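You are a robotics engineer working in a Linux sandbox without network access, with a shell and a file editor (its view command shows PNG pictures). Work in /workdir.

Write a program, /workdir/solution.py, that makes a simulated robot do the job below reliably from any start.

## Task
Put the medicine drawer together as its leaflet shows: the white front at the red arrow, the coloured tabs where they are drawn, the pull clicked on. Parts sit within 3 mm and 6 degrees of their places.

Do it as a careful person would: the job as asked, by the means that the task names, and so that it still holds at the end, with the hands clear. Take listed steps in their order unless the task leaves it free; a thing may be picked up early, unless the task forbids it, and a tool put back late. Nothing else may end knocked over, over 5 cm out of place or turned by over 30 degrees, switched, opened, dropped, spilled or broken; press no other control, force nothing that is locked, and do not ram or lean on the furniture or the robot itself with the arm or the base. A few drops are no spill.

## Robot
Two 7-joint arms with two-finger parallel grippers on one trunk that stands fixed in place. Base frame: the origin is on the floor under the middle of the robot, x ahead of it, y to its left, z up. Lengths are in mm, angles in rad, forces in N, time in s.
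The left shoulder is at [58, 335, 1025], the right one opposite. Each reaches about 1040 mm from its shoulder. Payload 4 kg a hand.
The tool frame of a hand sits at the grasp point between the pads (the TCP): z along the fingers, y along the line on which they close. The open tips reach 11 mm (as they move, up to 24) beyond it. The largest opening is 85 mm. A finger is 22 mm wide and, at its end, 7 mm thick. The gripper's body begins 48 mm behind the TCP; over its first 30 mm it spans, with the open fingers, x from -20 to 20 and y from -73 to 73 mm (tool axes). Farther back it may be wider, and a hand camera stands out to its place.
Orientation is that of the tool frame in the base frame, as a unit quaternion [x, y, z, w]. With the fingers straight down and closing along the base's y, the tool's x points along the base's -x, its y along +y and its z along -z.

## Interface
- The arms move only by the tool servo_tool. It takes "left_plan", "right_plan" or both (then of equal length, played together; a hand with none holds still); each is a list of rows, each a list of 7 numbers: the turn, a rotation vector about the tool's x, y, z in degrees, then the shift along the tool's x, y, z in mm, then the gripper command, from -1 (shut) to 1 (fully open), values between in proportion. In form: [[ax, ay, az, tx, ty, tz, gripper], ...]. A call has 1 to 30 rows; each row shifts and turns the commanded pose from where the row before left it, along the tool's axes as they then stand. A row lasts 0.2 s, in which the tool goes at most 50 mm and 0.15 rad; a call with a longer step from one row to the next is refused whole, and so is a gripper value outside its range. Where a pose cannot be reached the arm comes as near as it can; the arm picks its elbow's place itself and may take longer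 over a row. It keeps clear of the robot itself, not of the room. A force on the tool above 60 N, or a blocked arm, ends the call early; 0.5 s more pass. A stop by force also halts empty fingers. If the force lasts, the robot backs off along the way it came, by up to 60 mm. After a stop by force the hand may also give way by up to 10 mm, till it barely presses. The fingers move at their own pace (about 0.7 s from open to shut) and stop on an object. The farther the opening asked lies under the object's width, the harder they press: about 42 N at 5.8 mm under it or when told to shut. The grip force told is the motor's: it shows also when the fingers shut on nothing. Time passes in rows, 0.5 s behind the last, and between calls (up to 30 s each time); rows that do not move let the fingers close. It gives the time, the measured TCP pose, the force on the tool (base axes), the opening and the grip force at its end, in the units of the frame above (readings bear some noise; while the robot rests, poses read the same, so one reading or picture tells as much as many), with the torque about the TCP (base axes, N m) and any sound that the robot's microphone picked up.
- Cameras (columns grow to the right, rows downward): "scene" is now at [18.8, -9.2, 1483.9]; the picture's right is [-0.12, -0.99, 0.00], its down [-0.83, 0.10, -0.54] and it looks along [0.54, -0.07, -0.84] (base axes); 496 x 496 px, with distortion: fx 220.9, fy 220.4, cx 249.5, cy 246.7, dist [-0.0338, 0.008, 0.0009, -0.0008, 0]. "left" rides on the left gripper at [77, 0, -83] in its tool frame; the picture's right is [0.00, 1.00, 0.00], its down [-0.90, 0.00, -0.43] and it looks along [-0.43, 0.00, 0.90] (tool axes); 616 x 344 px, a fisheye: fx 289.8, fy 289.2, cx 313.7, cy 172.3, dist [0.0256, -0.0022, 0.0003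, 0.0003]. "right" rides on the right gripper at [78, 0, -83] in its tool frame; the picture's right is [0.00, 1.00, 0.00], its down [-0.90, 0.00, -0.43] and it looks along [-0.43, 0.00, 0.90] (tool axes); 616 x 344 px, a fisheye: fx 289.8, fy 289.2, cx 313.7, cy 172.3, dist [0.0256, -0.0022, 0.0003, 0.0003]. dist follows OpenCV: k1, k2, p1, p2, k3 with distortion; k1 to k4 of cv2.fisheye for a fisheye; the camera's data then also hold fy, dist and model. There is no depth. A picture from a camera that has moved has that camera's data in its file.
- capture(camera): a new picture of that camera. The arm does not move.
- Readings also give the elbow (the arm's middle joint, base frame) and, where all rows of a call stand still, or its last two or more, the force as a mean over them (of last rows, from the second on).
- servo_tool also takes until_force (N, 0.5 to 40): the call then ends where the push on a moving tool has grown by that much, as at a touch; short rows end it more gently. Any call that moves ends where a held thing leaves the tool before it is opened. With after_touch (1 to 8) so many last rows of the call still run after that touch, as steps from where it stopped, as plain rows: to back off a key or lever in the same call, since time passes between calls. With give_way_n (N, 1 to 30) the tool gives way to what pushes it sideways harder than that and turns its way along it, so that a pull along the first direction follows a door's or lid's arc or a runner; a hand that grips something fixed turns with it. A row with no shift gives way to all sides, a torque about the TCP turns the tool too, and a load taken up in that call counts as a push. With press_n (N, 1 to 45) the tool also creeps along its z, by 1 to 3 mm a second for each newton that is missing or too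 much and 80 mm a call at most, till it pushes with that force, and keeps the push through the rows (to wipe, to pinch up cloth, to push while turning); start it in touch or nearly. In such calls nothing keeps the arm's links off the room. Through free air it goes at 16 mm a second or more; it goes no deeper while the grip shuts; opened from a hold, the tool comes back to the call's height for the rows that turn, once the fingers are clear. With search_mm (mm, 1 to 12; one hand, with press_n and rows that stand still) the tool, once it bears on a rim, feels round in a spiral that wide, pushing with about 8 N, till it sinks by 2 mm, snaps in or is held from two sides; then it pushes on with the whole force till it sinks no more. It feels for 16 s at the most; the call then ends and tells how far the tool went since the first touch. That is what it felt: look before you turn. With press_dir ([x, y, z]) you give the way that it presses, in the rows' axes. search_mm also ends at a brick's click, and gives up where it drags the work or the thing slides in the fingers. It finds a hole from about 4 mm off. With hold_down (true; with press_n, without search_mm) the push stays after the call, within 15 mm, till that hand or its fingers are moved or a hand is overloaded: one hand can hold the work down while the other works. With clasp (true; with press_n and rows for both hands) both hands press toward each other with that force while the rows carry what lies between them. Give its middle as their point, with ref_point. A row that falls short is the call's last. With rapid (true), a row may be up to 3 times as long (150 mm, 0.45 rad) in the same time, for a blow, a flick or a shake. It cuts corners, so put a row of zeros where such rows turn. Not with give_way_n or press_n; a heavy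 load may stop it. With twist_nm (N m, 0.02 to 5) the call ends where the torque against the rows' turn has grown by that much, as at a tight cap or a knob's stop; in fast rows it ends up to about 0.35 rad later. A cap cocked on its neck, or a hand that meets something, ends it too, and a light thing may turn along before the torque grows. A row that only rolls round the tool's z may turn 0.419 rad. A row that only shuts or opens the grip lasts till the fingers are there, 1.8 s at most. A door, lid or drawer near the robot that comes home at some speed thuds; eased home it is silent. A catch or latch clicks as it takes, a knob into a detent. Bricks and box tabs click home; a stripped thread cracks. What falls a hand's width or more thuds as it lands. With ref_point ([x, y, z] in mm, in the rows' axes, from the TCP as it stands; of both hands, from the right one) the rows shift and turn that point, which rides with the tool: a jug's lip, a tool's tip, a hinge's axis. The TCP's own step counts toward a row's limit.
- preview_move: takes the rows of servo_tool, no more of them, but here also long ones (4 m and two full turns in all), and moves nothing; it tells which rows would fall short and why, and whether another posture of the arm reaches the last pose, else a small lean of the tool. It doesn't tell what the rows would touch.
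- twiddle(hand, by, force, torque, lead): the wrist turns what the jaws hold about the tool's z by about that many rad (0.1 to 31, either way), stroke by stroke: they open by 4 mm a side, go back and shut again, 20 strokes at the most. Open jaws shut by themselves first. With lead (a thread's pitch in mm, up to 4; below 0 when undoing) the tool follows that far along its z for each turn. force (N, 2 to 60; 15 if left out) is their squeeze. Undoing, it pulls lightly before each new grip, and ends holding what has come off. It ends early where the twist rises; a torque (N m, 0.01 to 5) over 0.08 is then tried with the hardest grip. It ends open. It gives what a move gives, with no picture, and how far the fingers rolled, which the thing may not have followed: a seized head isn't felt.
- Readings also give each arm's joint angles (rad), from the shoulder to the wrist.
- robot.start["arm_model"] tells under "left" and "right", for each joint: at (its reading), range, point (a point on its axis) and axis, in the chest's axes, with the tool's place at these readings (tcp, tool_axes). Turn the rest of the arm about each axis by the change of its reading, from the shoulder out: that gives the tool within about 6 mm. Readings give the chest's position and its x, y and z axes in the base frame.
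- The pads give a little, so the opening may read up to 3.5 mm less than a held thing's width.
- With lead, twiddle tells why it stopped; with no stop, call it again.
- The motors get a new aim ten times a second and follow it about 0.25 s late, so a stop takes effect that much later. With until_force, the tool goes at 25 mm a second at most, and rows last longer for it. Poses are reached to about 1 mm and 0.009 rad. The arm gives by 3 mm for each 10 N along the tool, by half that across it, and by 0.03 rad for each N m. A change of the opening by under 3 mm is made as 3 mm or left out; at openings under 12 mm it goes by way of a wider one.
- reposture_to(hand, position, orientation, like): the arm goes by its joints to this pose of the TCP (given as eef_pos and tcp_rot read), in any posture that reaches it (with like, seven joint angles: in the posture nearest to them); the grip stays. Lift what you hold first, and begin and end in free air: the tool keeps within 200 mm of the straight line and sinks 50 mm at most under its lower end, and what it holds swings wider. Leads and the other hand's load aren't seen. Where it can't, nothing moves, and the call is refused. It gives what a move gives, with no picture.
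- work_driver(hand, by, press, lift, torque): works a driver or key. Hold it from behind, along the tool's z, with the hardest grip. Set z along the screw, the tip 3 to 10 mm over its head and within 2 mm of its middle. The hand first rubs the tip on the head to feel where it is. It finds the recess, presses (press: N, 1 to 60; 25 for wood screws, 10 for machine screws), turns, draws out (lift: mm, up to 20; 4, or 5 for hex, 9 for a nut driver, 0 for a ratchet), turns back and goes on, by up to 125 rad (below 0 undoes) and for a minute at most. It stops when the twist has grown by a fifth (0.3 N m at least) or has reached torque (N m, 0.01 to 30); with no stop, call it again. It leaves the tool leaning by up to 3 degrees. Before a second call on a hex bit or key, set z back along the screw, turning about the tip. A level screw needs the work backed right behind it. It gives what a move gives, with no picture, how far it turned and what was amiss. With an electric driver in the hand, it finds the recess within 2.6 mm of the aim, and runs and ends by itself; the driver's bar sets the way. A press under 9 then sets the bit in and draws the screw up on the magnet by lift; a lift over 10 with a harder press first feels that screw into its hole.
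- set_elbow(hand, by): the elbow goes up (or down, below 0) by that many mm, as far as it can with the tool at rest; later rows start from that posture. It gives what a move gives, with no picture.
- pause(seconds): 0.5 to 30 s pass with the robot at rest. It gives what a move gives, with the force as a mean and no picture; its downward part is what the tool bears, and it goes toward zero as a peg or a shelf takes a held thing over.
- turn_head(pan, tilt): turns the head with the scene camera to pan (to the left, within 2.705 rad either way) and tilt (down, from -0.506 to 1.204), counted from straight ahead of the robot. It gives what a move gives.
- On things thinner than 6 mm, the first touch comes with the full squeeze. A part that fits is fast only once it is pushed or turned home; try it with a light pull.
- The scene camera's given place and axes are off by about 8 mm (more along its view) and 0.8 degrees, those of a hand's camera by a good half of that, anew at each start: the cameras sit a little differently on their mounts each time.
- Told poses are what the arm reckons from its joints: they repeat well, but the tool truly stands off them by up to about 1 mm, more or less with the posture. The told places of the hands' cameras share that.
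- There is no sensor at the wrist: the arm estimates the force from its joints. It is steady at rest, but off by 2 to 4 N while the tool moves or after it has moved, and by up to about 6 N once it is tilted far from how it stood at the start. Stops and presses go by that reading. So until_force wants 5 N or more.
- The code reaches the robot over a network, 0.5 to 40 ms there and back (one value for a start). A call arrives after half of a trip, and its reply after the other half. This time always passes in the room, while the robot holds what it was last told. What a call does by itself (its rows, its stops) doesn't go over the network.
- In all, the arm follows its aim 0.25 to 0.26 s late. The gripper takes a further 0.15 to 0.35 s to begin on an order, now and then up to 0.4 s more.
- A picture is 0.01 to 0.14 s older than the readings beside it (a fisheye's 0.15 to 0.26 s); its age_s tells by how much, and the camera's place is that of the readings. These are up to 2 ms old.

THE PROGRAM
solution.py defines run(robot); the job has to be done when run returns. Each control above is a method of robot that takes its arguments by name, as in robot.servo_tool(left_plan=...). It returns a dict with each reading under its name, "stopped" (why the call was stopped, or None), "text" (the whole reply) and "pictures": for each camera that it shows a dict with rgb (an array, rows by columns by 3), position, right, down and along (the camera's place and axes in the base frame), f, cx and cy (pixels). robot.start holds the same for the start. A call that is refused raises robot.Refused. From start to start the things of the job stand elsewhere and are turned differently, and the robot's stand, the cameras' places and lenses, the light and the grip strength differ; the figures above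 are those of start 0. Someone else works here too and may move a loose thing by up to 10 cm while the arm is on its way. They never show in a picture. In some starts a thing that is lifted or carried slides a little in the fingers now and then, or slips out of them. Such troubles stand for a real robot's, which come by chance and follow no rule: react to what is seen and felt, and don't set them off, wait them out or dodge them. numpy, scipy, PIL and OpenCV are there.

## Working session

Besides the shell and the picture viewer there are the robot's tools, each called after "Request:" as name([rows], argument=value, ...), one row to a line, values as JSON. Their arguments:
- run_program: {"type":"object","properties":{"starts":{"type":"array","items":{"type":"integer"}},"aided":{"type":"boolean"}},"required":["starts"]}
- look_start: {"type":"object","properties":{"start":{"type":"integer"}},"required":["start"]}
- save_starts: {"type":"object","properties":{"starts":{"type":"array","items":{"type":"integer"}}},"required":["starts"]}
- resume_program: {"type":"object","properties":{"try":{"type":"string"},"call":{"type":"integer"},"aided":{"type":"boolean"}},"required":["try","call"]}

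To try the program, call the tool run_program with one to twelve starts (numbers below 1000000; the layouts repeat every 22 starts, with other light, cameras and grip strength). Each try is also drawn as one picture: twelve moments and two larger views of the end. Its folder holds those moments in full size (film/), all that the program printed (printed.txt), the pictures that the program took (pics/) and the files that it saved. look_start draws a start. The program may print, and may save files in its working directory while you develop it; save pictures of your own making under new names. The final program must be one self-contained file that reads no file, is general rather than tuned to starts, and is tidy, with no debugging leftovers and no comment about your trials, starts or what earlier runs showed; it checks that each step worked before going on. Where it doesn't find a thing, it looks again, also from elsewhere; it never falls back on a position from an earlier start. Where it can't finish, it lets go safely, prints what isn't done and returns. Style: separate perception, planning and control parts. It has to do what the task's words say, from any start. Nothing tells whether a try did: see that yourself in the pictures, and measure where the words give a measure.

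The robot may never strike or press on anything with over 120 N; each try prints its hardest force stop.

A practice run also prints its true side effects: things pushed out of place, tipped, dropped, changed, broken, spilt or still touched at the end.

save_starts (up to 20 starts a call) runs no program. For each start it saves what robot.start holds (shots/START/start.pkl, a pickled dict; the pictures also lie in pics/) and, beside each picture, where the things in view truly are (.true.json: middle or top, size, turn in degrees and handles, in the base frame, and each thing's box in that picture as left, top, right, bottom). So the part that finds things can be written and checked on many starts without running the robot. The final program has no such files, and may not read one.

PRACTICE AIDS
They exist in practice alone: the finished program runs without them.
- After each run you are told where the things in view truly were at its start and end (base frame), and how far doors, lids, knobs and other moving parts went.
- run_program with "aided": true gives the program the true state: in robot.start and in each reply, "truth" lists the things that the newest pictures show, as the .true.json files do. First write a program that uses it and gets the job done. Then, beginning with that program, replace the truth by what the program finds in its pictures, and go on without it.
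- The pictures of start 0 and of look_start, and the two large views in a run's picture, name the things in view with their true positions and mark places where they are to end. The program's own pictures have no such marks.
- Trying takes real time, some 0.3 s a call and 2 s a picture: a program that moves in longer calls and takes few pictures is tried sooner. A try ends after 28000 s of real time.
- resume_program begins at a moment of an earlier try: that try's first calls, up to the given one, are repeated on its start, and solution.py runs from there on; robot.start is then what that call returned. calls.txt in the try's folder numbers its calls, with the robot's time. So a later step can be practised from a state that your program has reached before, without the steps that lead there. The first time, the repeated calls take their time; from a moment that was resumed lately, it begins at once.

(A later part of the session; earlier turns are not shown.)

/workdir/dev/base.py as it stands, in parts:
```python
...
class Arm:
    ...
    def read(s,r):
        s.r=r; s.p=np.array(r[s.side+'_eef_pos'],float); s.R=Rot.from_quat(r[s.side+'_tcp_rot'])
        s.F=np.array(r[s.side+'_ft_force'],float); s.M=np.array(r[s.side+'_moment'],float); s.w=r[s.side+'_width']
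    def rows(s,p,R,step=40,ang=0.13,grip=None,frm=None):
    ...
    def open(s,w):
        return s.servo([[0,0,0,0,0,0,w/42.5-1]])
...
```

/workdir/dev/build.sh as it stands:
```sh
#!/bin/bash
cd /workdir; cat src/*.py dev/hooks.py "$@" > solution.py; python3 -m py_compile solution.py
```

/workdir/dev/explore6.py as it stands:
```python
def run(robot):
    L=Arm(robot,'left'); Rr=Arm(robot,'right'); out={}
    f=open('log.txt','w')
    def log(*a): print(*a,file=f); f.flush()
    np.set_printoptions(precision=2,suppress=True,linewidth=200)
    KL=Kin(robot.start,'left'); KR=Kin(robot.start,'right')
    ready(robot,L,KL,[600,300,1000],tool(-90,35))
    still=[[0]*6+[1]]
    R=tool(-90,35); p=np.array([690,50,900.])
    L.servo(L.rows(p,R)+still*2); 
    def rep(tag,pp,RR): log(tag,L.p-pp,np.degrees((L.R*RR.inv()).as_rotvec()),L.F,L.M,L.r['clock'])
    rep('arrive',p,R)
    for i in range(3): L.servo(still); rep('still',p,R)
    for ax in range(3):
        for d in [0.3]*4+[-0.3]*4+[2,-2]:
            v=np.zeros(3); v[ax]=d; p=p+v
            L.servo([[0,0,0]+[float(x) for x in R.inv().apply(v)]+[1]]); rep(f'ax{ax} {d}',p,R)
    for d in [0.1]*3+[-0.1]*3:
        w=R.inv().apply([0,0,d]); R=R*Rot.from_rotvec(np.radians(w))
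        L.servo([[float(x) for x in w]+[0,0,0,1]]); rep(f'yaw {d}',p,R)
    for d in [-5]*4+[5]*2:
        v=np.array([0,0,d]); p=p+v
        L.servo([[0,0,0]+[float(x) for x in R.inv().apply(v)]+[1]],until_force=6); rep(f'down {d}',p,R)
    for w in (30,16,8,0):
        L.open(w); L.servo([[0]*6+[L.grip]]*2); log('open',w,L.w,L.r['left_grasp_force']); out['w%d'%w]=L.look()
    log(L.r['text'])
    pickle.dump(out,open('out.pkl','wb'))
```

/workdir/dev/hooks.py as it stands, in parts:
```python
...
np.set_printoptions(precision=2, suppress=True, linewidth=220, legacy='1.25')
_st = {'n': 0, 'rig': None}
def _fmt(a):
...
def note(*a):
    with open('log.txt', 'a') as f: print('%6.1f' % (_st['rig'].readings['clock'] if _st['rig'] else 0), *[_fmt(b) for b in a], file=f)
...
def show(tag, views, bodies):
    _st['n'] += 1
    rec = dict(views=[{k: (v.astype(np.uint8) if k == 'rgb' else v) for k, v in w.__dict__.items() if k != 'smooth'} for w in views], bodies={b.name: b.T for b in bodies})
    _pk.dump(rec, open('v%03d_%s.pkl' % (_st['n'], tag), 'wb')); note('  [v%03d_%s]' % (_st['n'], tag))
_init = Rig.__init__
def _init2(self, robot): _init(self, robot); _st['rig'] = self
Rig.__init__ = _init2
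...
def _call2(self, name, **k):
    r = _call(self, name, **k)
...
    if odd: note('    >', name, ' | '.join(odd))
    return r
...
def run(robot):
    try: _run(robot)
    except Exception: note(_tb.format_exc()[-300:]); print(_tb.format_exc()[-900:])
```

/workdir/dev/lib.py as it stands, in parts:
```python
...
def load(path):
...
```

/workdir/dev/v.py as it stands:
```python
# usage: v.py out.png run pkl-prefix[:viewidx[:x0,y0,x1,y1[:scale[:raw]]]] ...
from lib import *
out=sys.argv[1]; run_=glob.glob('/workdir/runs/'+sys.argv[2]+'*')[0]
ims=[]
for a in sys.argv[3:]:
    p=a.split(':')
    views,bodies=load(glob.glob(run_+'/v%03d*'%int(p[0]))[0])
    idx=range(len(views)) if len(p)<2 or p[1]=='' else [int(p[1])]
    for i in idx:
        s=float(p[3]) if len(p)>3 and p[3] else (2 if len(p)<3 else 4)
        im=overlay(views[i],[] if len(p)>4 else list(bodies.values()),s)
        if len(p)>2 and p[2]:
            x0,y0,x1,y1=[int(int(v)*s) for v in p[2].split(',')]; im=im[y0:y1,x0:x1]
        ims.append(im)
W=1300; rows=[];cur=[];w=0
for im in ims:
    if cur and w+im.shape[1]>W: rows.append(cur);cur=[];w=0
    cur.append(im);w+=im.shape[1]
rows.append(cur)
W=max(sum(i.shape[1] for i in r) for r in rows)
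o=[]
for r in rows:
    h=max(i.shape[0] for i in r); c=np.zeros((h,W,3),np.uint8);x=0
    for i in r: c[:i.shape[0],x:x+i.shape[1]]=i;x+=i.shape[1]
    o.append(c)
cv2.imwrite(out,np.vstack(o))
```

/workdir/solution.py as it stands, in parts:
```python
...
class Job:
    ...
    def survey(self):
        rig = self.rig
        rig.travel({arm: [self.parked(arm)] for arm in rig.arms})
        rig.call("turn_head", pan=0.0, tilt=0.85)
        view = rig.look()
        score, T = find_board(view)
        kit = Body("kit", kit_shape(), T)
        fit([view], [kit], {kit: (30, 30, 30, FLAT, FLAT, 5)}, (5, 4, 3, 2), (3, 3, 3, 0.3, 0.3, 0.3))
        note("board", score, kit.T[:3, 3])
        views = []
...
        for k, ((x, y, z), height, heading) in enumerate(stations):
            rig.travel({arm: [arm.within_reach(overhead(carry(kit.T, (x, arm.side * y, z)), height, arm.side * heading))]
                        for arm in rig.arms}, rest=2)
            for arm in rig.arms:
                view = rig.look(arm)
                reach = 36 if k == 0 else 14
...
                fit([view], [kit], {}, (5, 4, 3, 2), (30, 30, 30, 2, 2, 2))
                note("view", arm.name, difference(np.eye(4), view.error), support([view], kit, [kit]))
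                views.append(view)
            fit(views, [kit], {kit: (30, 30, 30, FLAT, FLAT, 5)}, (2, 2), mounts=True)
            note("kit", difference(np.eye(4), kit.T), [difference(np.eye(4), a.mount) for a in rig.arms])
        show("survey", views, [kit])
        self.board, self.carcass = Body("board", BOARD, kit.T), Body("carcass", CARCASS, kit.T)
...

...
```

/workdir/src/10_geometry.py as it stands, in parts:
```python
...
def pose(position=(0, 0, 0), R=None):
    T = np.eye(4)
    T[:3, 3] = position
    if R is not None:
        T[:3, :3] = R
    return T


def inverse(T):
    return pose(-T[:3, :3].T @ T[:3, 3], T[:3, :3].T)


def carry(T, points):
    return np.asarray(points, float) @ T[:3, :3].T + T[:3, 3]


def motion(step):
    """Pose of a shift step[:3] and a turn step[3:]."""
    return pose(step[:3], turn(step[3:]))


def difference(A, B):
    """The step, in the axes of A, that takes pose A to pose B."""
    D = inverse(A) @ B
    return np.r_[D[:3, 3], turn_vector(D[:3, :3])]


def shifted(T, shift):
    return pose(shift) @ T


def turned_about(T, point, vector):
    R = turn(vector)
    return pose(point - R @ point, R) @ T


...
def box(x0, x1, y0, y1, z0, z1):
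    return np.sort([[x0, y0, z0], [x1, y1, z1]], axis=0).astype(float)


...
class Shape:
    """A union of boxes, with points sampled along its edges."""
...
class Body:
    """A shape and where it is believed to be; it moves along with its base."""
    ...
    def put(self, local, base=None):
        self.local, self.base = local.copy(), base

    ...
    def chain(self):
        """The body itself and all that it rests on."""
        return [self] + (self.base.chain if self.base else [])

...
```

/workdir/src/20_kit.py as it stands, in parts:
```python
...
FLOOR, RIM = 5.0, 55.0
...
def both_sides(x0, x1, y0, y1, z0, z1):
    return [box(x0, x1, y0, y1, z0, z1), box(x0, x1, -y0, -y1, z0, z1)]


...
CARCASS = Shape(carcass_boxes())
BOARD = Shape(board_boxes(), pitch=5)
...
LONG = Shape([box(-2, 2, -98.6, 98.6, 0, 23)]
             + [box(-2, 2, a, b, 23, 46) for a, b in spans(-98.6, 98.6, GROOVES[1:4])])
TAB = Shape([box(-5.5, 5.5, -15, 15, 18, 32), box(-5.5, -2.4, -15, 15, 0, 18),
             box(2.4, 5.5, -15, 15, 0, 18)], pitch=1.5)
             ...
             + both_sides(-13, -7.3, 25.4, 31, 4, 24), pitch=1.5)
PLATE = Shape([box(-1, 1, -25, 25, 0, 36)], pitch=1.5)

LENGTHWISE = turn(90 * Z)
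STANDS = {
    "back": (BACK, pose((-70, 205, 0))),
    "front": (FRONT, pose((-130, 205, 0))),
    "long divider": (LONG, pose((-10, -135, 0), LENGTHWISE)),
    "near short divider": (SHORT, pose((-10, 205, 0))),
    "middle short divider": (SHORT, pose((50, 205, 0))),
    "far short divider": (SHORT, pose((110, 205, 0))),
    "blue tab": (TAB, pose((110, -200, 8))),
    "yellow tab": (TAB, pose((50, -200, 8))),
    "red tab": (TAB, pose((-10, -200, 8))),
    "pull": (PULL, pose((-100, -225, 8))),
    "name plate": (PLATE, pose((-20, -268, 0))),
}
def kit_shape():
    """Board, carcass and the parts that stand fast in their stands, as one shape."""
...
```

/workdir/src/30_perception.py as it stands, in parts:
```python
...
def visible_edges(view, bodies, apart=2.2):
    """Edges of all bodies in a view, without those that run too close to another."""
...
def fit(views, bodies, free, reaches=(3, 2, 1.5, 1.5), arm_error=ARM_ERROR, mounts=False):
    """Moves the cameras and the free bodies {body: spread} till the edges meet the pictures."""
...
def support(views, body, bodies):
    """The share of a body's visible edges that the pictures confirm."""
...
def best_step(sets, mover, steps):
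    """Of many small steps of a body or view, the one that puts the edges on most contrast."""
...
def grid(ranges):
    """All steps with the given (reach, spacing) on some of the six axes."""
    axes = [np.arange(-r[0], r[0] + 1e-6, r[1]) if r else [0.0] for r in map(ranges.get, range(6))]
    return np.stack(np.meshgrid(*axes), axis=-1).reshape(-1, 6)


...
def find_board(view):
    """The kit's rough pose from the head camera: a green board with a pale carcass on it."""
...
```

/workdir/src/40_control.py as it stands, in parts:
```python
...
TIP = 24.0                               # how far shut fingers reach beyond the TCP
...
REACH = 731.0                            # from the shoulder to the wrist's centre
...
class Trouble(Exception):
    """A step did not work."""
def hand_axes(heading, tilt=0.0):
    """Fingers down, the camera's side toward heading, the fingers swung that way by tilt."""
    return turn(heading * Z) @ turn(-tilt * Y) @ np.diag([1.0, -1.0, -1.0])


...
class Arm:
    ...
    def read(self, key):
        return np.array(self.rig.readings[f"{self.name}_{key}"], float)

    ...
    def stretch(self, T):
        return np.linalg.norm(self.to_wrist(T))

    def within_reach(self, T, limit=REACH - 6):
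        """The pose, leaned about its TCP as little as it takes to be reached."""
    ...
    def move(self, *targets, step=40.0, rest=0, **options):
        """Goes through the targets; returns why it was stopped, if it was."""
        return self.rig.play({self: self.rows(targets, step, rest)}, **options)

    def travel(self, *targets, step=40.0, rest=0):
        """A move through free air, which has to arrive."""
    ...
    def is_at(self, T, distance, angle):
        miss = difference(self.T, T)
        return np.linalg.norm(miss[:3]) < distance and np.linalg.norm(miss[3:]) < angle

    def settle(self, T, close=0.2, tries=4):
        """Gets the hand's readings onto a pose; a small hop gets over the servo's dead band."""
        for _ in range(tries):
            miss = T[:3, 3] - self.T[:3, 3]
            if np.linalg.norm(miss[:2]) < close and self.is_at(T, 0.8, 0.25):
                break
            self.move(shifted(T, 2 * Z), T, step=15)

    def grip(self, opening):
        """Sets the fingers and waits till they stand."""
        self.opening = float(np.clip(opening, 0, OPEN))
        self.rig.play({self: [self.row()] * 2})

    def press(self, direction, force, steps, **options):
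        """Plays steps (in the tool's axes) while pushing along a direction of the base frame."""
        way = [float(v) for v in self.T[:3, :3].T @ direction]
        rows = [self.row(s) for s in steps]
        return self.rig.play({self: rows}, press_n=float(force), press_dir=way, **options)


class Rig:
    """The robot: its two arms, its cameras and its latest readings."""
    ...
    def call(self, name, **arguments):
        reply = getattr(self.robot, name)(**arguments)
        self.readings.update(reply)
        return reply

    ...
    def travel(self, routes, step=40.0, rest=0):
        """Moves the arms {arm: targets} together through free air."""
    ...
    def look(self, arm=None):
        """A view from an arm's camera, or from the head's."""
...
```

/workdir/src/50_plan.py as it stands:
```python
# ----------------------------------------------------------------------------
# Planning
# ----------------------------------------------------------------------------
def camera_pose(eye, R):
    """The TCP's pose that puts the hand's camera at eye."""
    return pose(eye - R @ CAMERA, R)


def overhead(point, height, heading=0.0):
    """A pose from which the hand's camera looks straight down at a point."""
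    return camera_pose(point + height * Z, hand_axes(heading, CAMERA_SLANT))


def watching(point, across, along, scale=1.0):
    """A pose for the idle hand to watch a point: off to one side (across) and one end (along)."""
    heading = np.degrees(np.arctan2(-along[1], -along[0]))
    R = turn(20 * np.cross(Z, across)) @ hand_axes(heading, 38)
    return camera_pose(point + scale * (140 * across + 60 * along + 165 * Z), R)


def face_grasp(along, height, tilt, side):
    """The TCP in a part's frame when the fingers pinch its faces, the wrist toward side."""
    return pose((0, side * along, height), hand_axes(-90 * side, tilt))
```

View /workdir/pics/a.png

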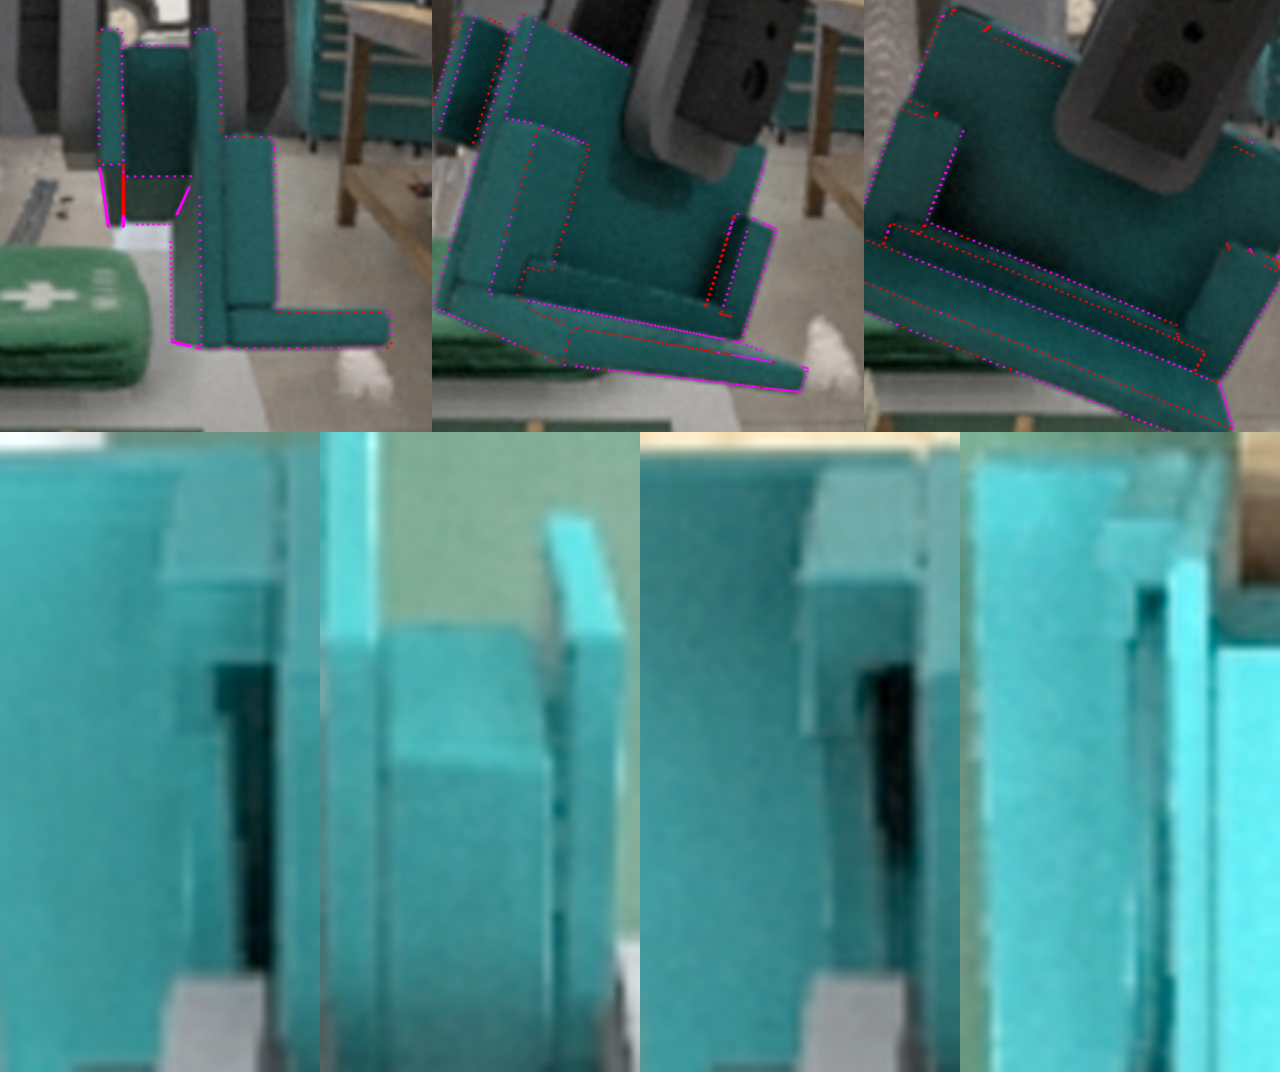

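```bash
cd /workdir
python3 - <<'EOF'
p='src/20_kit.py'; s=open(p).read()
a=s.index('TAB = Shape'); b=s.index('PLATE = Shape')
s=s[:a]+'''TAB = Shape([box(-5.4, 5.4, -15, 15, 14, 32), box(-5.4, -2.4, -15, 15, 0, 14),
             box(2.4, 5.4, -15, 15, 0, 14)], pitch=1.5)
PULL = Shape([box(-7.3, -4.4, -31, 31, 0, 38.5), box(4.4, 7.3, -31, 31, 21.5, 38.5),
              box(-4.4, 4.4, -24.6, 24.6, 21.5, 38.5), box(-27.4, -7.3, -31, 31, 0, 4.2),
              box(-13.3, -10.2, -21.5, 21.5, 4.2, 8.2)]
             + both_sides(-10.2, -7.3, 25.6, 31, 4.2, 25)
             + both_sides(-13.3, -10.2, 21.5, 31, 4.2, 25), pitch=1.5)
'''+s[b:]
s=s.replace('"pull": (PULL, pose((-100, -225, 8)))','"pull": (PULL, pose((-100, -225, 9)))')
open(p,'w').write(s)
p='src/40_control.py'; s=open(p).read()
a=s.index('    def settle('); b=s.index('    def grip(')
s=s[:a]+'''    def settle(self, T, close=0.3, tries=2):
        """Gets the hand's readings onto a pose; a small hop gets over the servo's dead band."""
        for _ in range(tries):
            miss = T[:3, 3] - self.T[:3, 3]
            if np.linalg.norm(miss[:2]) < close and self.is_at(T, 0.8, 0.3):
                break
            self.move(shifted(T, 2 * Z), T, step=15)

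'''+s[b:]
open(p,'w').write(s)
EOF
cat > src/60_task.py <<'EOF'
# ----------------------------------------------------------------------------
# The job
# ----------------------------------------------------------------------------
FLAT = 0.01
ON_BOARD = (3, 3, FLAT, FLAT, FLAT, 2)
IN_STAND = (0.5, 3, 0.3, 0.2, 2, 0.4)
IN_HAND = (1.0, 4, 4, 4, 0.4, 0.4)
SEATED = (0.3, 0.3, 0.15, 0.1, 0.4, 0.2)


class Job:
    def __init__(self, robot):
        self.rig = Rig(robot)
        self.parts = {}
        self.board = self.carcass = None

    @property
    def bodies(self):
        return [self.board, self.carcass, *self.parts.values()]

    def parked(self, arm):
        T = pose((470, arm.side * 430, 1030), hand_axes(-45 * arm.side, 25))
        return T

    def survey(self):
        rig = self.rig
        rig.travel({arm: [self.parked(arm)] for arm in rig.arms})
        rig.call("turn_head", pan=0.0, tilt=0.85)
        view = rig.look()
        score, T = find_board(view)
        kit = Body("kit", kit_shape(), T)
        fit([view], [kit], {kit: (30, 30, 30, FLAT, FLAT, 5)}, (5, 4, 3, 2), (3, 3, 3, 0.3, 0.3, 0.3))
        note("board", score, kit.T[:3, 3])
        views = []
        stations = [((-70, 160, 0), 340, 0), ((-70, 140, 0), 270, -90)]
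        for k, ((x, y, z), height, heading) in enumerate(stations):
            rig.travel({arm: [arm.within_reach(overhead(carry(kit.T, (x, arm.side * y, z)), height, arm.side * heading))]
                        for arm in rig.arms}, rest=2)
            for arm in rig.arms:
                view = rig.look(arm)
                reach = 36 if k == 0 else 14
                view.error[:] = motion(best_step(visible_edges(view, [kit]), view, grid({0: (reach, 2), 1: (reach, 2), 2: (reach / 2, reach / 4), 5: (1.5, 1.5) if k == 0 else None})))
                fit([view], [kit], {}, (5, 4, 3, 2), (30, 30, 30, 2, 2, 2))
                note("view", arm.name, difference(np.eye(4), view.error), support([view], kit, [kit]))
                views.append(view)
            fit(views, [kit], {kit: (30, 30, 30, FLAT, FLAT, 5)}, (2, 2), mounts=True)
        note("kit", difference(np.eye(4), kit.T), [difference(np.eye(4), a.mount) for a in rig.arms])
        self.board = Body("board", BOARD, kit.T)
        self.carcass = Body("carcass", CARCASS, np.eye(4), self.board)
        self.parts = {name: Body(name, shape, home, self.board) for name, (shape, home) in STANDS.items()}
        note("supports", [support(views, b, self.bodies) for b in self.bodies])
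        show("survey", views, self.bodies)

    def raised(self, arm, T, height):
        return arm.within_reach(shifted(T, max(0, self.board.T[2, 3] + height - T[2, 3]) * Z))

    def pick(self, arm, part, grasp, thickness):
        rig, other = self.rig, self.rig.other(arm)
        arm.opening = thickness + 22
        above = self.raised(arm, part.T @ grasp, 125)
        rig.travel({arm: [self.raised(arm, arm.T, 150), self.raised(arm, above, 150), above],
                    other: [self.raised(other, other.T, 150), self.parked(other)]}, rest=2)
        view = rig.look(arm)
        fit([view], self.bodies, {part: IN_STAND, self.carcass: ON_BOARD})
        show("pick", [view], self.bodies)
        seen = view.told @ view.mount @ inverse(view.T)
        T = part.T @ grasp
        T[:3, 3] = carry(seen, T[:3, 3])
        sup = support([view], part, self.bodies)
        note("PICK", part.name, sup, difference(STANDS[part.name][1], part.local), T[:3, 3] - (part.T @ grasp)[:3, 3])
        if sup < 0.5:
            raise Trouble(f"the {part.name} is not in its stand")
        foot = part.T[:3, 3]
        while arm.stretch(shifted(T, 12 * Z)) > REACH:
            T = turned_about(T, foot, -0.25 * Y)
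        arm.move(arm.within_reach(shifted(T, 28 * Z), REACH))
        stopped = arm.move(T, until_force=10)
        arm.settle(T, 0.5, 1)
        arm.grip(0)
        note("gripped", stopped, arm.width, arm.read("grasp_force"), arm.read("ft_force"), difference(T, arm.T), arm.stretch(T))
        stopped = arm.move(shifted(T, 18 * Z), until_force=20)
        note("lifted", stopped, arm.width, arm.read("ft_force"))

    def measure(self, arm, part, grasp, base):
        rig = self.rig
        views = [rig.look(arm), rig.look(rig.other(arm))]
        part.put(arm.T @ inverse(grasp))
        expected = part.T.copy()
        fixed = [b for b in self.bodies if b is not part]
        fit(views, fixed, {self.carcass: ON_BOARD}, (4, 3))
        sets = [e for v in views for e in visible_edges(v, self.bodies)]
        step = best_step(sets, part, grid({0: (1.5, 0.5), 1: (5, 0.5), 2: (5, 0.5), 3: (3, 0.5)}))
        part.put(part.T @ motion(step))
        free = {part: IN_HAND, self.carcass: ON_BOARD, **{p: SEATED for p in base.chain[:-2]}}
        fit(views, self.bodies, free, (2, 2, 1.5))
        note("measure", [support([v], part, self.bodies) for v in views], difference(expected, part.T), "carcass", difference(np.eye(4), self.carcass.local)[[0, 1, 5]])
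        show("hover", views, self.bodies)
        return inverse(part.T) @ arm.T

    def insert(self, arm, part, grasp, base, local, depth, watch, thickness, short=0.0, click=False):
        rig, other = self.rig, self.rig.other(arm)

        def place(height=0.0):
            return shifted(base.T @ local, height * Z)
        hover = place(depth + 5) @ grasp
        height = 85 + grasp[2, 3]
        other.opening = 0
        arm.travel(self.raised(arm, arm.T, height), rest=1)
        rig.travel({arm: [self.raised(arm, hover, height), hover], other: [other.within_reach(watch)]}, step=30, rest=2)
        if arm.width < thickness - 1.5:
            raise Trouble(f"the {part.name} fell")
        for attempt in range(4):
            for _ in range(3):
                grasp = self.measure(arm, part, grasp, base)
                miss = difference(place(depth + 2), part.T)
                entry = place(depth + 2) @ grasp
                arm.settle(entry)
                note("miss", miss, "settled", difference(place(depth + 2), arm.T @ inverse(grasp)), arm.stretch(entry))
                if np.abs(miss[[0, 1]]).max() < 1.0 and np.abs(miss[3:]).max() < 0.8:
                    break
            stopped = arm.move(shifted(entry, -7 * Z), step=1.0, until_force=6)
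            note("enter", bool(stopped), difference(place(depth), arm.T @ inverse(grasp)), arm.read("ft_force"))
            if not stopped:
                stopped = arm.move(shifted(entry, -(depth + 2 + (-short if short else 3)) * Z), until_force=10)
                gap = difference(place(), arm.T @ inverse(grasp))
                note("down", bool(stopped), gap, arm.read("ft_force"), arm.read("moment"))
                if click:
                    for force in (15, 30, 45):
                        arm.press(-Z, force, [np.zeros(6)] * 8)
                        gap = difference(place(), arm.T @ inverse(grasp))
                        note("press", force, gap, arm.read("ft_force"))
                if gap[2] < 3 + short:
                    break
            arm.move(shifted(entry, 2 * Z), rest=1)
        arm.grip(thickness + 9)
        part.put(local, base)
        arm.move(arm.within_reach(shifted(arm.T, 30 * Z), REACH), step=15, rest=2)
        views = [rig.look(arm), rig.look(other)]
        fit(views, [b for b in self.bodies if b is not part], {self.carcass: ON_BOARD}, (4, 3))
        sets = [e for v in views for e in visible_edges(v, self.bodies)]
        part.put(local @ motion(best_step(sets, part, grid({2: (10, 0.5), 1: (2, 1)}))), base)
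        fit(views, self.bodies, {part: (0.5, 0.5, 2, 1, 1, 0.5), self.carcass: ON_BOARD})
        show("done", views, self.bodies)
        note("SEATED", difference(local, part.local), support(views, part, self.bodies))
        checkpoint(self)

    def assemble(self):
        rig, P, C = self.rig, self.parts, self.carcass

        def fit_in(name, arm, base, local, depth, grasp, thickness, **k):
            if P[name].base is not self.board:
                return
            kx, ky = C.T[:3, 0], C.T[:3, 1]
            point = shifted(base.T @ local, (depth + 10) * Z)[:3, 3]
            if P[name].shape is LONG:
                watch = watching(point, ky, -kx, 1.15)
            else:
                watch = watching(point, -kx, -arm.side * ky)
            self.pick(arm, P[name], grasp, thickness)
            self.insert(arm, P[name], grasp, base, local, depth, watch, thickness, **k)

        L, R = rig.left, rig.right
        arm = L if C.T[1, 3] > 0 else R
        fit_in("back", arm, C, pose((100, 0, FLOOR)), 50, face_grasp(25, 55, 50, arm.side), 8)
        fit_in("front", L, C, pose((-100, 0, FLOOR)), 50, face_grasp(0, 58, 25, 1), 8)
        fit_in("long divider", R, C, pose((0, 0, FLOOR), LENGTHWISE), 50, face_grasp(-15, 52, 25, 1), 4)
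        fit_in("near short divider", L, C, pose((50, 0, FLOOR)), 50, face_grasp(32, 52, 35, 1), 4)
        fit_in("middle short divider", L, C, pose((0, 0, FLOOR)), 50, face_grasp(32, 52, 30, 1), 4)
        fit_in("far short divider", L, C, pose((-50, 0, FLOOR)), 50, face_grasp(32, 52, 22, 1), 4)
        fit_in("red tab", R, P["far short divider"], pose((0, 36, 32)), 14, tip_grasp(0, 20, 25, -1), 10.8)
        fit_in("yellow tab", R, P["middle short divider"], pose((0, -36, 32)), 14, tip_grasp(0, 20, 25, -1), 10.8)
        fit_in("blue tab", R, P["near short divider"], pose((0, 36, 32)), 14, tip_grasp(0, 21, 40, -1), 10.8)
        fit_in("pull", R, P["front"], pose((0, 0, 28.5)), 20, tip_grasp(0, 25, 15, -1), 14.6, click=True)
        fit_in("name plate", R, P["pull"], pose((-8.75, 0, 4.2)), 21, tip_grasp(0, 28, 5, -1), 2, short=9)


def run(robot):
    job = Job(robot)
    if not restore(job):
        job.survey()
    job.assemble()
EOF
cat >> src/50_plan.py <<'EOF'
def tip_grasp(along, height, tilt, side):
    T = face_grasp(along, height, tilt, side)
    return T @ pose(-TIP * Z)


EOF
cat >> dev/hooks.py <<'EOF'
_STATE = None
def checkpoint(job):
    rec = dict(bodies={b.name: (b.local.tolist(), b.base.name if b.base else None) for b in job.bodies}, mounts=[a.mount.tolist() for a in job.rig.arms], openings=[a.opening for a in job.rig.arms], shoulders=[a.shoulder.tolist() for a in job.rig.arms], arm_model=job.rig.readings['arm_model'], extra=getattr(job, 'places', None))
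    _pk.dump(rec, open('state_%d.pkl' % _st['calls'], 'wb')); note('checkpoint at call', _st['calls'])
def restore(job):
    if _STATE is None: return False
    shapes = {'board': BOARD, 'carcass': CARCASS, **{n: s[0] for n, s in STANDS.items()}}
    B = {n: Body(n, shapes[n], np.array(l)) for n, (l, b) in _STATE['bodies'].items()}
    for n, (l, b) in _STATE['bodies'].items(): B[n].base = B.get(b)
    job.board, job.carcass = B.pop('board'), B.pop('carcass'); job.parts = B
    if _STATE['extra']: job.places = _STATE['extra']
    for a, m, o in zip(job.rig.arms, _STATE['mounts'], _STATE['openings']): a.mount[:] = m; a.opening = o
    return True
EOF
sed -i "s/^_st = {'n': 0, 'rig': None}/_st = {'n': 0, 'rig': None, 'calls': 0}/; s/^    r = _call(self, name, \*\*k)/    r = _call(self, name, **k); _st['calls'] += 1/; s/^def _init2(self, robot): _init(self, robot)/def _init2(self, robot):\n    if _STATE: robot.start.setdefault('arm_model', _STATE['arm_model'])\n    _init(self, robot)/" dev/hooks.py
cat > dev/resume.sh <<'EOF'
#!/bin/bash
# resume.sh RUN CALL [extra files]
cd /workdir; f=$(ls runs/$1*/state_$2.pkl | head -1)
python3 -c "
import pickle,numpy as np
np.set_printoptions(legacy='1.25',precision=10)
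print('from numpy import array\n_STATE =',pickle.load(open('$f','rb')));print('_st[\"calls\"] = $2')" > /tmp/state.py
shift; shift; dev/build.sh /tmp/state.py "$@"
EOF
chmod +x dev/resume.sh; dev/build.sh
```

```text
(no output)
```

Request:
run_program(starts=[1])

```text
start 1: the program ran to its end; ended at 119 s after 84 calls; force stops 0; side effects: none; picture: runs/012_start1/film.png
truly, at the start (base frame, mm): drawer front middle [560.0, 225.0, 786.0], turned -90.0 degrees; drawer back middle [620.0, 225.0, 776.0], turned 90.0 degrees; long divider middle [680.0, -115.0, 774.0], turned 0.0 degrees; short divider middle [680.0, 225.0, 774.0], turned -90.0 degrees; red index tab middle [680.0, -180.0, 775.0], turned -90.0 degrees; short divider middle [800.0, 225.0, 774.0], turned -90.0 degrees; yellow index tab middle [740.0, -180.0, 775.0], turned -90.0 degrees; short divider middle [740.0, 225.0, 774.0], turned -90.0 degrees; blue index tab middle [800.0, -180.0, 775.0], turned -90.0 degrees; name plate middle [670.0, -248.0, 769.0], turned -90.0 degrees; teal pull middle [580.0, -205.0, 779.0], turned -90.0 degrees; medicine drawer carcass middle [690.0, 20.0, 778.0], turned -90.0 degrees; drawer parts board middle [680.0, 20.0, 760.0], turned -90.0 degrees; plaster pack middle [565.0, 420.0, 748.0], turned -87.0 degrees; gauze pack middle [640.0, 415.0, 748.0], turned -94.0 degrees; ointment pack middle [715.0, 420.0, 748.0], turned -88.0 degrees
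truly, at the end (base frame, mm): drawer front middle [589.0, 19.0, 791.0], turned -90.0 degrees; drawer back middle [790.0, 20.0, 781.0], turned 90.0 degrees; long divider middle [690.0, 20.0, 779.0], turned 0.0 degrees; short divider middle [714.0, 176.0, 760.0], turned -90.0 degrees; red index tab middle [680.0, -180.0, 775.0], turned -90.0 degrees; short divider middle [800.0, 225.0, 774.0], turned -90.0 degrees; yellow index tab middle [740.0, -180.0, 775.0], turned -90.0 degrees; short divider middle [740.0, 225.0, 774.0], turned -90.0 degrees; blue index tab middle [800.0, -180.0, 775.0], turned -90.0 degrees; name plate middle [670.0, -248.0, 769.0], turned -90.0 degrees; teal pull middle [580.0, -205.0, 779.0], turned -90.0 degrees; medicine drawer carcass middle [690.0, 20.0, 778.0], turned -90.0 degrees; drawer parts board middle [680.0, 20.0, 760.0], turned -90.0 degrees; medicine drawer leaflet middle [955.0, 67.0, 873.0], turned -91.0 degrees; wipe pack middle [790.0, 415.0, 748.0], turned -92.0 degrees; ointment pack middle [715.0, 420.0, 748.0], turned -88.0 degrees
Traceback (most recent call last):
  File "solution.py", line 933, in run
    try: _run(robot)
         ~~~~^^^^^^^
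  File "solution.py", line 893, in run
    job.assemble()
    ~~~~~~~~~~~~^^
  File "solution.py", line 879, in assemble
    fit_in("near short divider", L, C, pose((50, 0, FLOOR)), 50, face_grasp(32, 52, 35, 1), 4)
    ~~~~~~^^^^^^^^^^^^^^^^^^^^^^^^^^^^^^^^^^^^^^^^^^^^^^^^^^^^^^^^^^^^^^^^^^^^^^^^^^^^^^^^^^^^
  File "solution.py", line 872, in fit_in
    self.insert(arm, P[name], grasp, base, local, depth, watch, thickness, **k)
    ~~~~~~~~~~~^^^^^^^^^^^^^^^^^^^^^^^^^^^^^^^^^^^^^^^^^^^^^^^^^^^^^^^^^^^^^^^^
  File "solution.py", line 823, in insert
    raise Trouble(f"the {part.name} fell")
<run_path>.Trouble: the near short divider fell
```

```bash
cd /workdir && cut -c1-330 runs/012_start1/log.txt | head -50; tail -8 runs/012_start1/calls.txt | cut -c1-200; ls runs/012_start1/film
```

```text
   6.0     > capture taken
   6.0 board 0.71 [682.84 20.90 764.18]
  10.0     > capture taken
  10.0 view left [-0.76 10.36 -7.72 -0.03 -0.12 -0.01] 0.83
  10.0     > capture taken
  10.0 view right [-1.94 7.00 -17.01 0.22 -0.34 -0.35] 0.80
  15.9     > capture taken
  15.9 view left [-3.02 0.78 0.22 -0.00 0.14 0.10] 0.82
  15.9     > capture taken
  15.9 view right [0.14 1.09 0.10 0.15 0.03 -0.01] 0.86
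  15.9 kit [690.02 20.32 752.11 -0.00 -0.00 0.10] [[-0.52 2.94 4.44 -0.04 -0.05 0.07] [-1.28 -0.49 -4.92 0.26 -0.30 -0.32]]
  15.9 supports [0.76 0.84 0.93 0.81 0.83 0.92 0.88 0.89 0.66 0.87 0.78 0.37 0.70]
  15.9   [v001_survey]
  21.6     > capture taken
  21.6   [v002_pick]
  21.6 PICK back 0.94 [-0.05 0.02 0.02 -0.01 -0.06 -0.00] [0.13 0.74 -0.13]
  25.9 gripped None 7.90 39.50 [1.40 -0.40 -3.00] [0.58 -0.35 -0.26 0.03 -0.07 -0.10] 581.15
  27.1 lifted None 7.90 [1.40 1.50 -1.60]
  32.4     > capture taken
  32.4     > capture taken
  32.4 measure [0.75 0.85] [-0.28 -0.49 -0.21 0.08 -0.24 0.05] carcass [-0.21 0.22 0.03]
  32.4   [v003_hover]
  35.1 miss [-0.58 -0.88 3.36 0.14 -0.24 -0.25] settled [-0.22 -0.66 0.45 -0.04 0.30 0.13] 733.12
  37.2 enter False [-0.29 0.07 -5.53 -0.11 -0.14 0.15] [-0.80 1.60 -1.90]
  39.6 down False [0.11 -0.19 0.21 0.03 -0.21 0.00] [-0.80 0.10 4.30] [-0.16 0.34 -0.05]
  42.7     > capture taken
  42.7     > capture taken
  42.7   [v004_done]
  42.7 SEATED [0.27 -0.14 10.15 -0.02 -0.54 0.22] 0.48
  42.7 checkpoint at call 27
  46.8     > capture taken
  46.8   [v005_pick]
  46.8 PICK front 0.99 [0.01 -0.30 0.03 0.01 -0.46 0.07] [0.49 0.32 -0.45]
  51.7 gripped None 7.90 40.00 [-0.70 -0.30 0.20] [-0.45 0.30 -0.67 0.48 0.09 -0.32] 501.86
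  52.9 lifted None 7.90 [-0.60 1.00 -2.80]
  57.7     > capture taken
  57.7     > capture taken
  57.7 measure [0.82 0.92] [0.03 -0.80 0.25 -0.00 -0.22 0.23] carcass [-0.36 0.28 0.10]
  57.7   [v006_hover]
  60.2 miss [0.09 -1.53 3.02 -0.08 -0.45 0.17] settled [-0.46 0.27 0.62 0.42 0.10 -0.37] 573.25
  60.2     > capture taken
  60.2     > capture taken
  60.2 measure [0.69 0.88] [-0.19 0.16 0.17 0.12 -0.10 0.12] carcass [-0.43 0.17 0.18]
  60.2   [v007_hover]
  62.6 miss [-0.58 0.68 0.79 0.53 -0.01 -0.33] settled [0.49 -0.73 0.70 -0.47 0.02 -0.25] 573.81
  64.8 enter False [-0.54 -0.02 -5.01 0.04 -0.04 0.26] [-1.10 1.90 -0.90]
  67.2 down False [-0.23 -0.14 0.19 0.02 -0.06 0.18] [-0.40 2.50 4.40] [-0.38 0.36 0.05]
  70.2     > capture taken
  70.2     > capture taken
  70.2   [v008_done]
77 108.6 s servo_tool
78 109.5 s servo_tool
79 111.0 s servo_tool
80 112.2 s servo_tool
81 113.3 s servo_tool
82 114.7 s servo_tool
83 116.4 s servo_tool
84 119.5 s servo_tool
00_0s.png
01_6s.png
02_22s.png
03_32s.png
04_47s.png
05_59s.png
06_65s.png
07_75s.png
08_87s.png
09_99s.png
10_112s.png
11_119s.png
```

View /workdir/runs/012_start1/film.png

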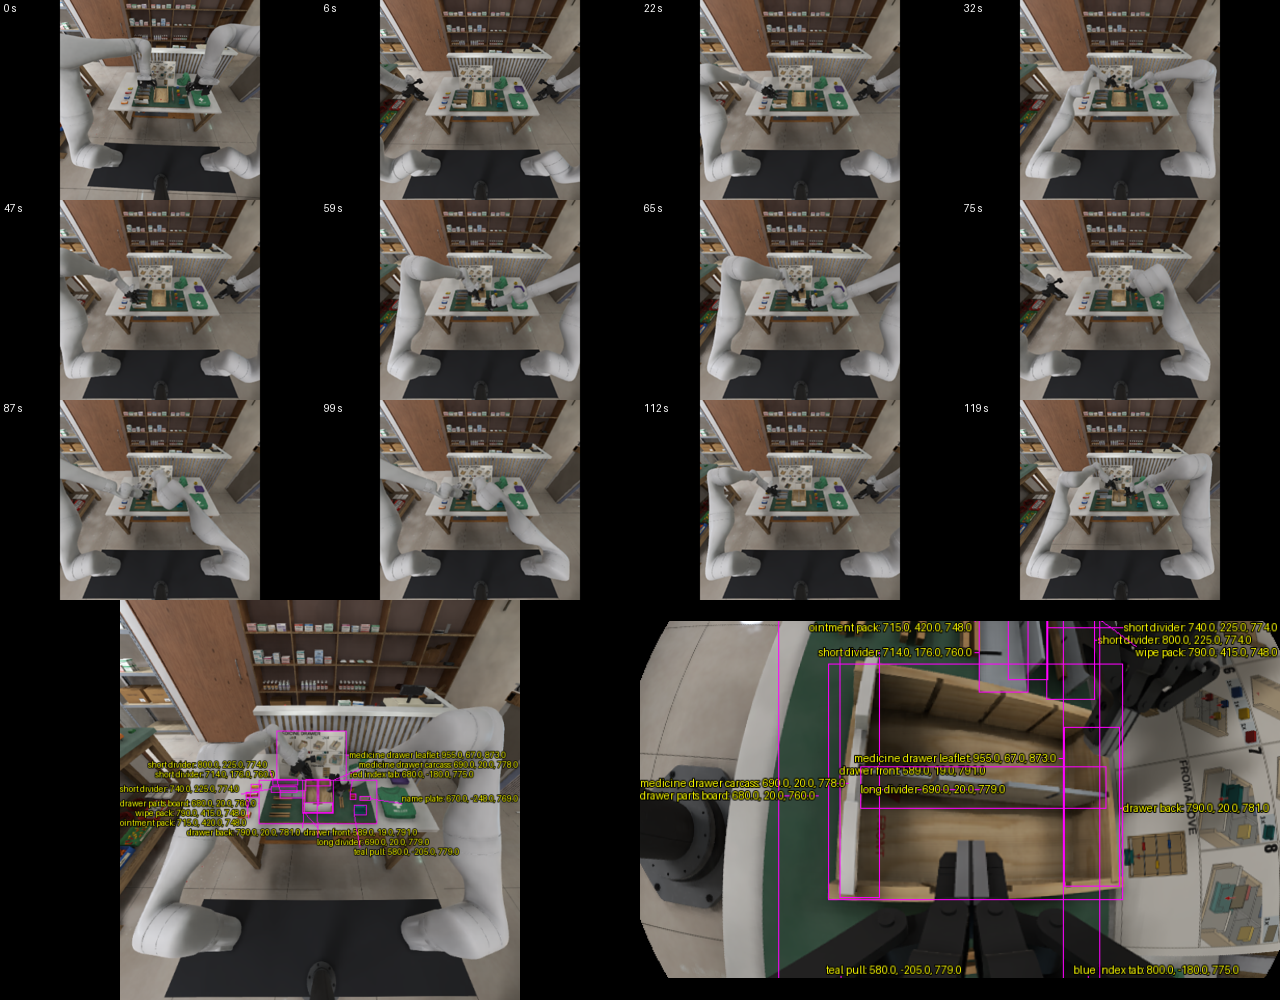

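```bash
cd /workdir && grep -n "capture taken" dev/hooks.py; grep -v "capture taken" runs/012_start1/log.txt | tail -n +30 | cut -c1-400 | head -40
```

```text
34:    odd = [l for l in r['text'].split('\n') if 'capture taken' not in l and not any(l.startswith(p) for p in ('clock', 'left_', 'right_', 'chest', 'head', 'pictures', 'left joints', 'right joints', 'capture taken'))]
  62.6 miss [-0.58 0.68 0.79 0.53 -0.01 -0.33] settled [0.49 -0.73 0.70 -0.47 0.02 -0.25] 573.81
  64.8 enter False [-0.54 -0.02 -5.01 0.04 -0.04 0.26] [-1.10 1.90 -0.90]
  67.2 down False [-0.23 -0.14 0.19 0.02 -0.06 0.18] [-0.40 2.50 4.40] [-0.38 0.36 0.05]
  70.2   [v008_done]
  70.2 SEATED [-0.36 0.12 -0.54 -0.08 0.04 -0.04] 0.84
  70.2 checkpoint at call 50
  75.4   [v009_pick]
  75.4 PICK long divider 0.97 [-0.20 0.11 0.06 -0.01 0.42 0.01] [0.48 -0.81 0.15]
  80.6 gripped None 4.00 35.80 [0.90 1.20 0.30] [-0.04 -0.20 0.55 0.13 0.05 0.12] 552.50
  82.0 lifted None 4.00 [-0.60 -1.70 2.20]
  87.3 measure [0.88 0.81] [0.86 1.12 0.43 -0.04 0.37 0.06] carcass [-0.52 0.55 0.11]
  87.3   [v010_hover]
  90.0 miss [0.85 1.15 3.93 0.01 -0.02 0.18] settled [0.25 -0.14 -0.27 0.01 -0.02 0.18] 632.16
  90.0 measure [0.87 0.84] [0.39 0.47 -0.61 0.10 0.15 -0.05] carcass [-0.52 0.54 0.10]
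  90.0   [v011_hover]
  92.7 miss [0.65 0.33 -0.87 0.11 0.13 0.14] settled [-0.25 -1.10 -0.44 -0.47 0.13 0.14] 631.40
  94.7 enter False [-0.35 0.86 -4.53 0.25 0.13 0.14] [0.30 -0.10 2.00]
  97.1 down False [0.44 -0.07 -0.29 -0.00 -0.37 0.01] [-1.70 -2.10 4.30] [0.39 0.19 0.38]
 100.1   [v012_done]
 100.1 SEATED [0.02 -0.84 -0.18 -0.23 0.25 0.25] 0.84
 100.1 checkpoint at call 73
 105.9   [v013_pick]
 105.9 PICK near short divider 1.00 [0.10 0.35 0.01 -0.00 0.13 -0.23] [0.11 -0.27 0.50]
 111.0 gripped None 4.00 35.70 [-0.70 1.20 -0.10] [-0.02 -0.22 0.00 -0.23 -0.18 -0.08] 630.62
 112.2 lifted None 4.00 [-0.80 0.50 -2.70]
 114.7     > servo_tool heard: thud | stopped in row 5 (left hand): the held thing left the tool; the commanded pose is now the measured one
 119.5 fit_in
    self.insert(arm, P[name], grasp, base, local, depth, watch, thickness, **k)
    ~~~~~~~~~~~^^^^^^^^^^^^^^^^^^^^^^^^^^^^^^^^^^^^^^^^^^^^^^^^^^^^^^^^^^^^^^^^
  File "solution.py", line 823, in insert
    raise Trouble(f"the {part.name} fell")
<run_path>.Trouble: the near short divider fell
```

```bash
cd /workdir && sed -i "s/if 'capture taken' not in l and/if l.strip() != 'taken' and/" dev/hooks.py && sed -i "s/print(_tb.format_exc()\[-900:\])/print(_tb.format_exc()[-250:])/" dev/hooks.py && sed -i 's/grid({2: (10, 0.5), 1: (2, 1)})/grid({2: (2, 0.5), 1: (2, 1)})/' src/60_task.py && dev/build.sh
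```

```text
(no output)
```

Request:
run_program(starts=[0])

```text
start 0: the program ran to its end; ended at 325 s after 261 calls; force stops 0; side effects: none; picture: runs/013_start0/film.png
truly, at the start (base frame, mm): drawer front middle [560.0, 225.0, 786.0], turned -90.0 degrees; drawer back middle [620.0, 225.0, 776.0], turned 90.0 degrees; long divider middle [680.0, -115.0, 774.0], turned 0.0 degrees; short divider middle [680.0, 225.0, 774.0], turned -90.0 degrees; red index tab middle [680.0, -180.0, 775.0], turned -90.0 degrees; short divider middle [800.0, 225.0, 774.0], turned -90.0 degrees; yellow index tab middle [740.0, -180.0, 775.0], turned -90.0 degrees; short divider middle [740.0, 225.0, 774.0], turned -90.0 degrees; blue index tab middle [800.0, -180.0, 775.0], turned -90.0 degrees; name plate middle [670.0, -248.0, 769.0], turned -90.0 degrees; teal pull middle [580.0, -205.0, 779.0], turned -90.0 degrees; plaster pack middle [565.0, 420.0, 748.0], turned -87.0 degrees; gauze pack middle [640.0, 415.0, 748.0], turned -94.0 degrees; ointment pack middle [715.0, 420.0, 748.0], turned -88.0 degrees
truly, at the end (base frame, mm): drawer front middle [591.0, 19.0, 791.0], turned -90.0 degrees; drawer back middle [791.0, 20.0, 781.0], turned 90.0 degrees; long divider middle [691.0, 20.0, 779.0], turned 0.0 degrees; short divider middle [741.0, 20.0, 779.0], turned -90.0 degrees; red index tab middle [642.0, 59.0, 804.0], turned -89.0 degrees; short divider middle [642.0, 19.0, 779.0], turned -90.0 degrees; yellow index tab middle [692.0, -7.0, 804.0], turned -90.0 degrees; short divider middle [691.0, 19.0, 779.0], turned -90.0 degrees; blue index tab middle [741.0, 65.0, 804.0], turned -90.0 degrees; name plate middle [653.0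, -251.0, 760.0], turned -90.0 degrees; teal pull middle [575.0, 30.0, 814.0], turned -83.0 degrees; medicine drawer carcass middle [691.0, 20.0, 778.0], turned -90.0 degrees; drawer parts board middle [680.0, 20.0, 760.0], turned -90.0 degrees; plaster pack middle [565.0, 420.0, 748.0], turned -87.0 degrees; medicine drawer leaflet middle [964.0, 188.0, 873.0], turned -88.0 degrees
, base, local, depth, watch, thickness, **k)
    ~~~~~~~~~~~^^^^^^^^^^^^^^^^^^^^^^^^^^^^^^^^^^^^^^^^^^^^^^^^^^^^^^^^^^^^^^^^
  File "solution.py", line 823, in insert
    raise Trouble(f"the {part.name} fell")
<run_path>.Trouble: the name plate fell
```

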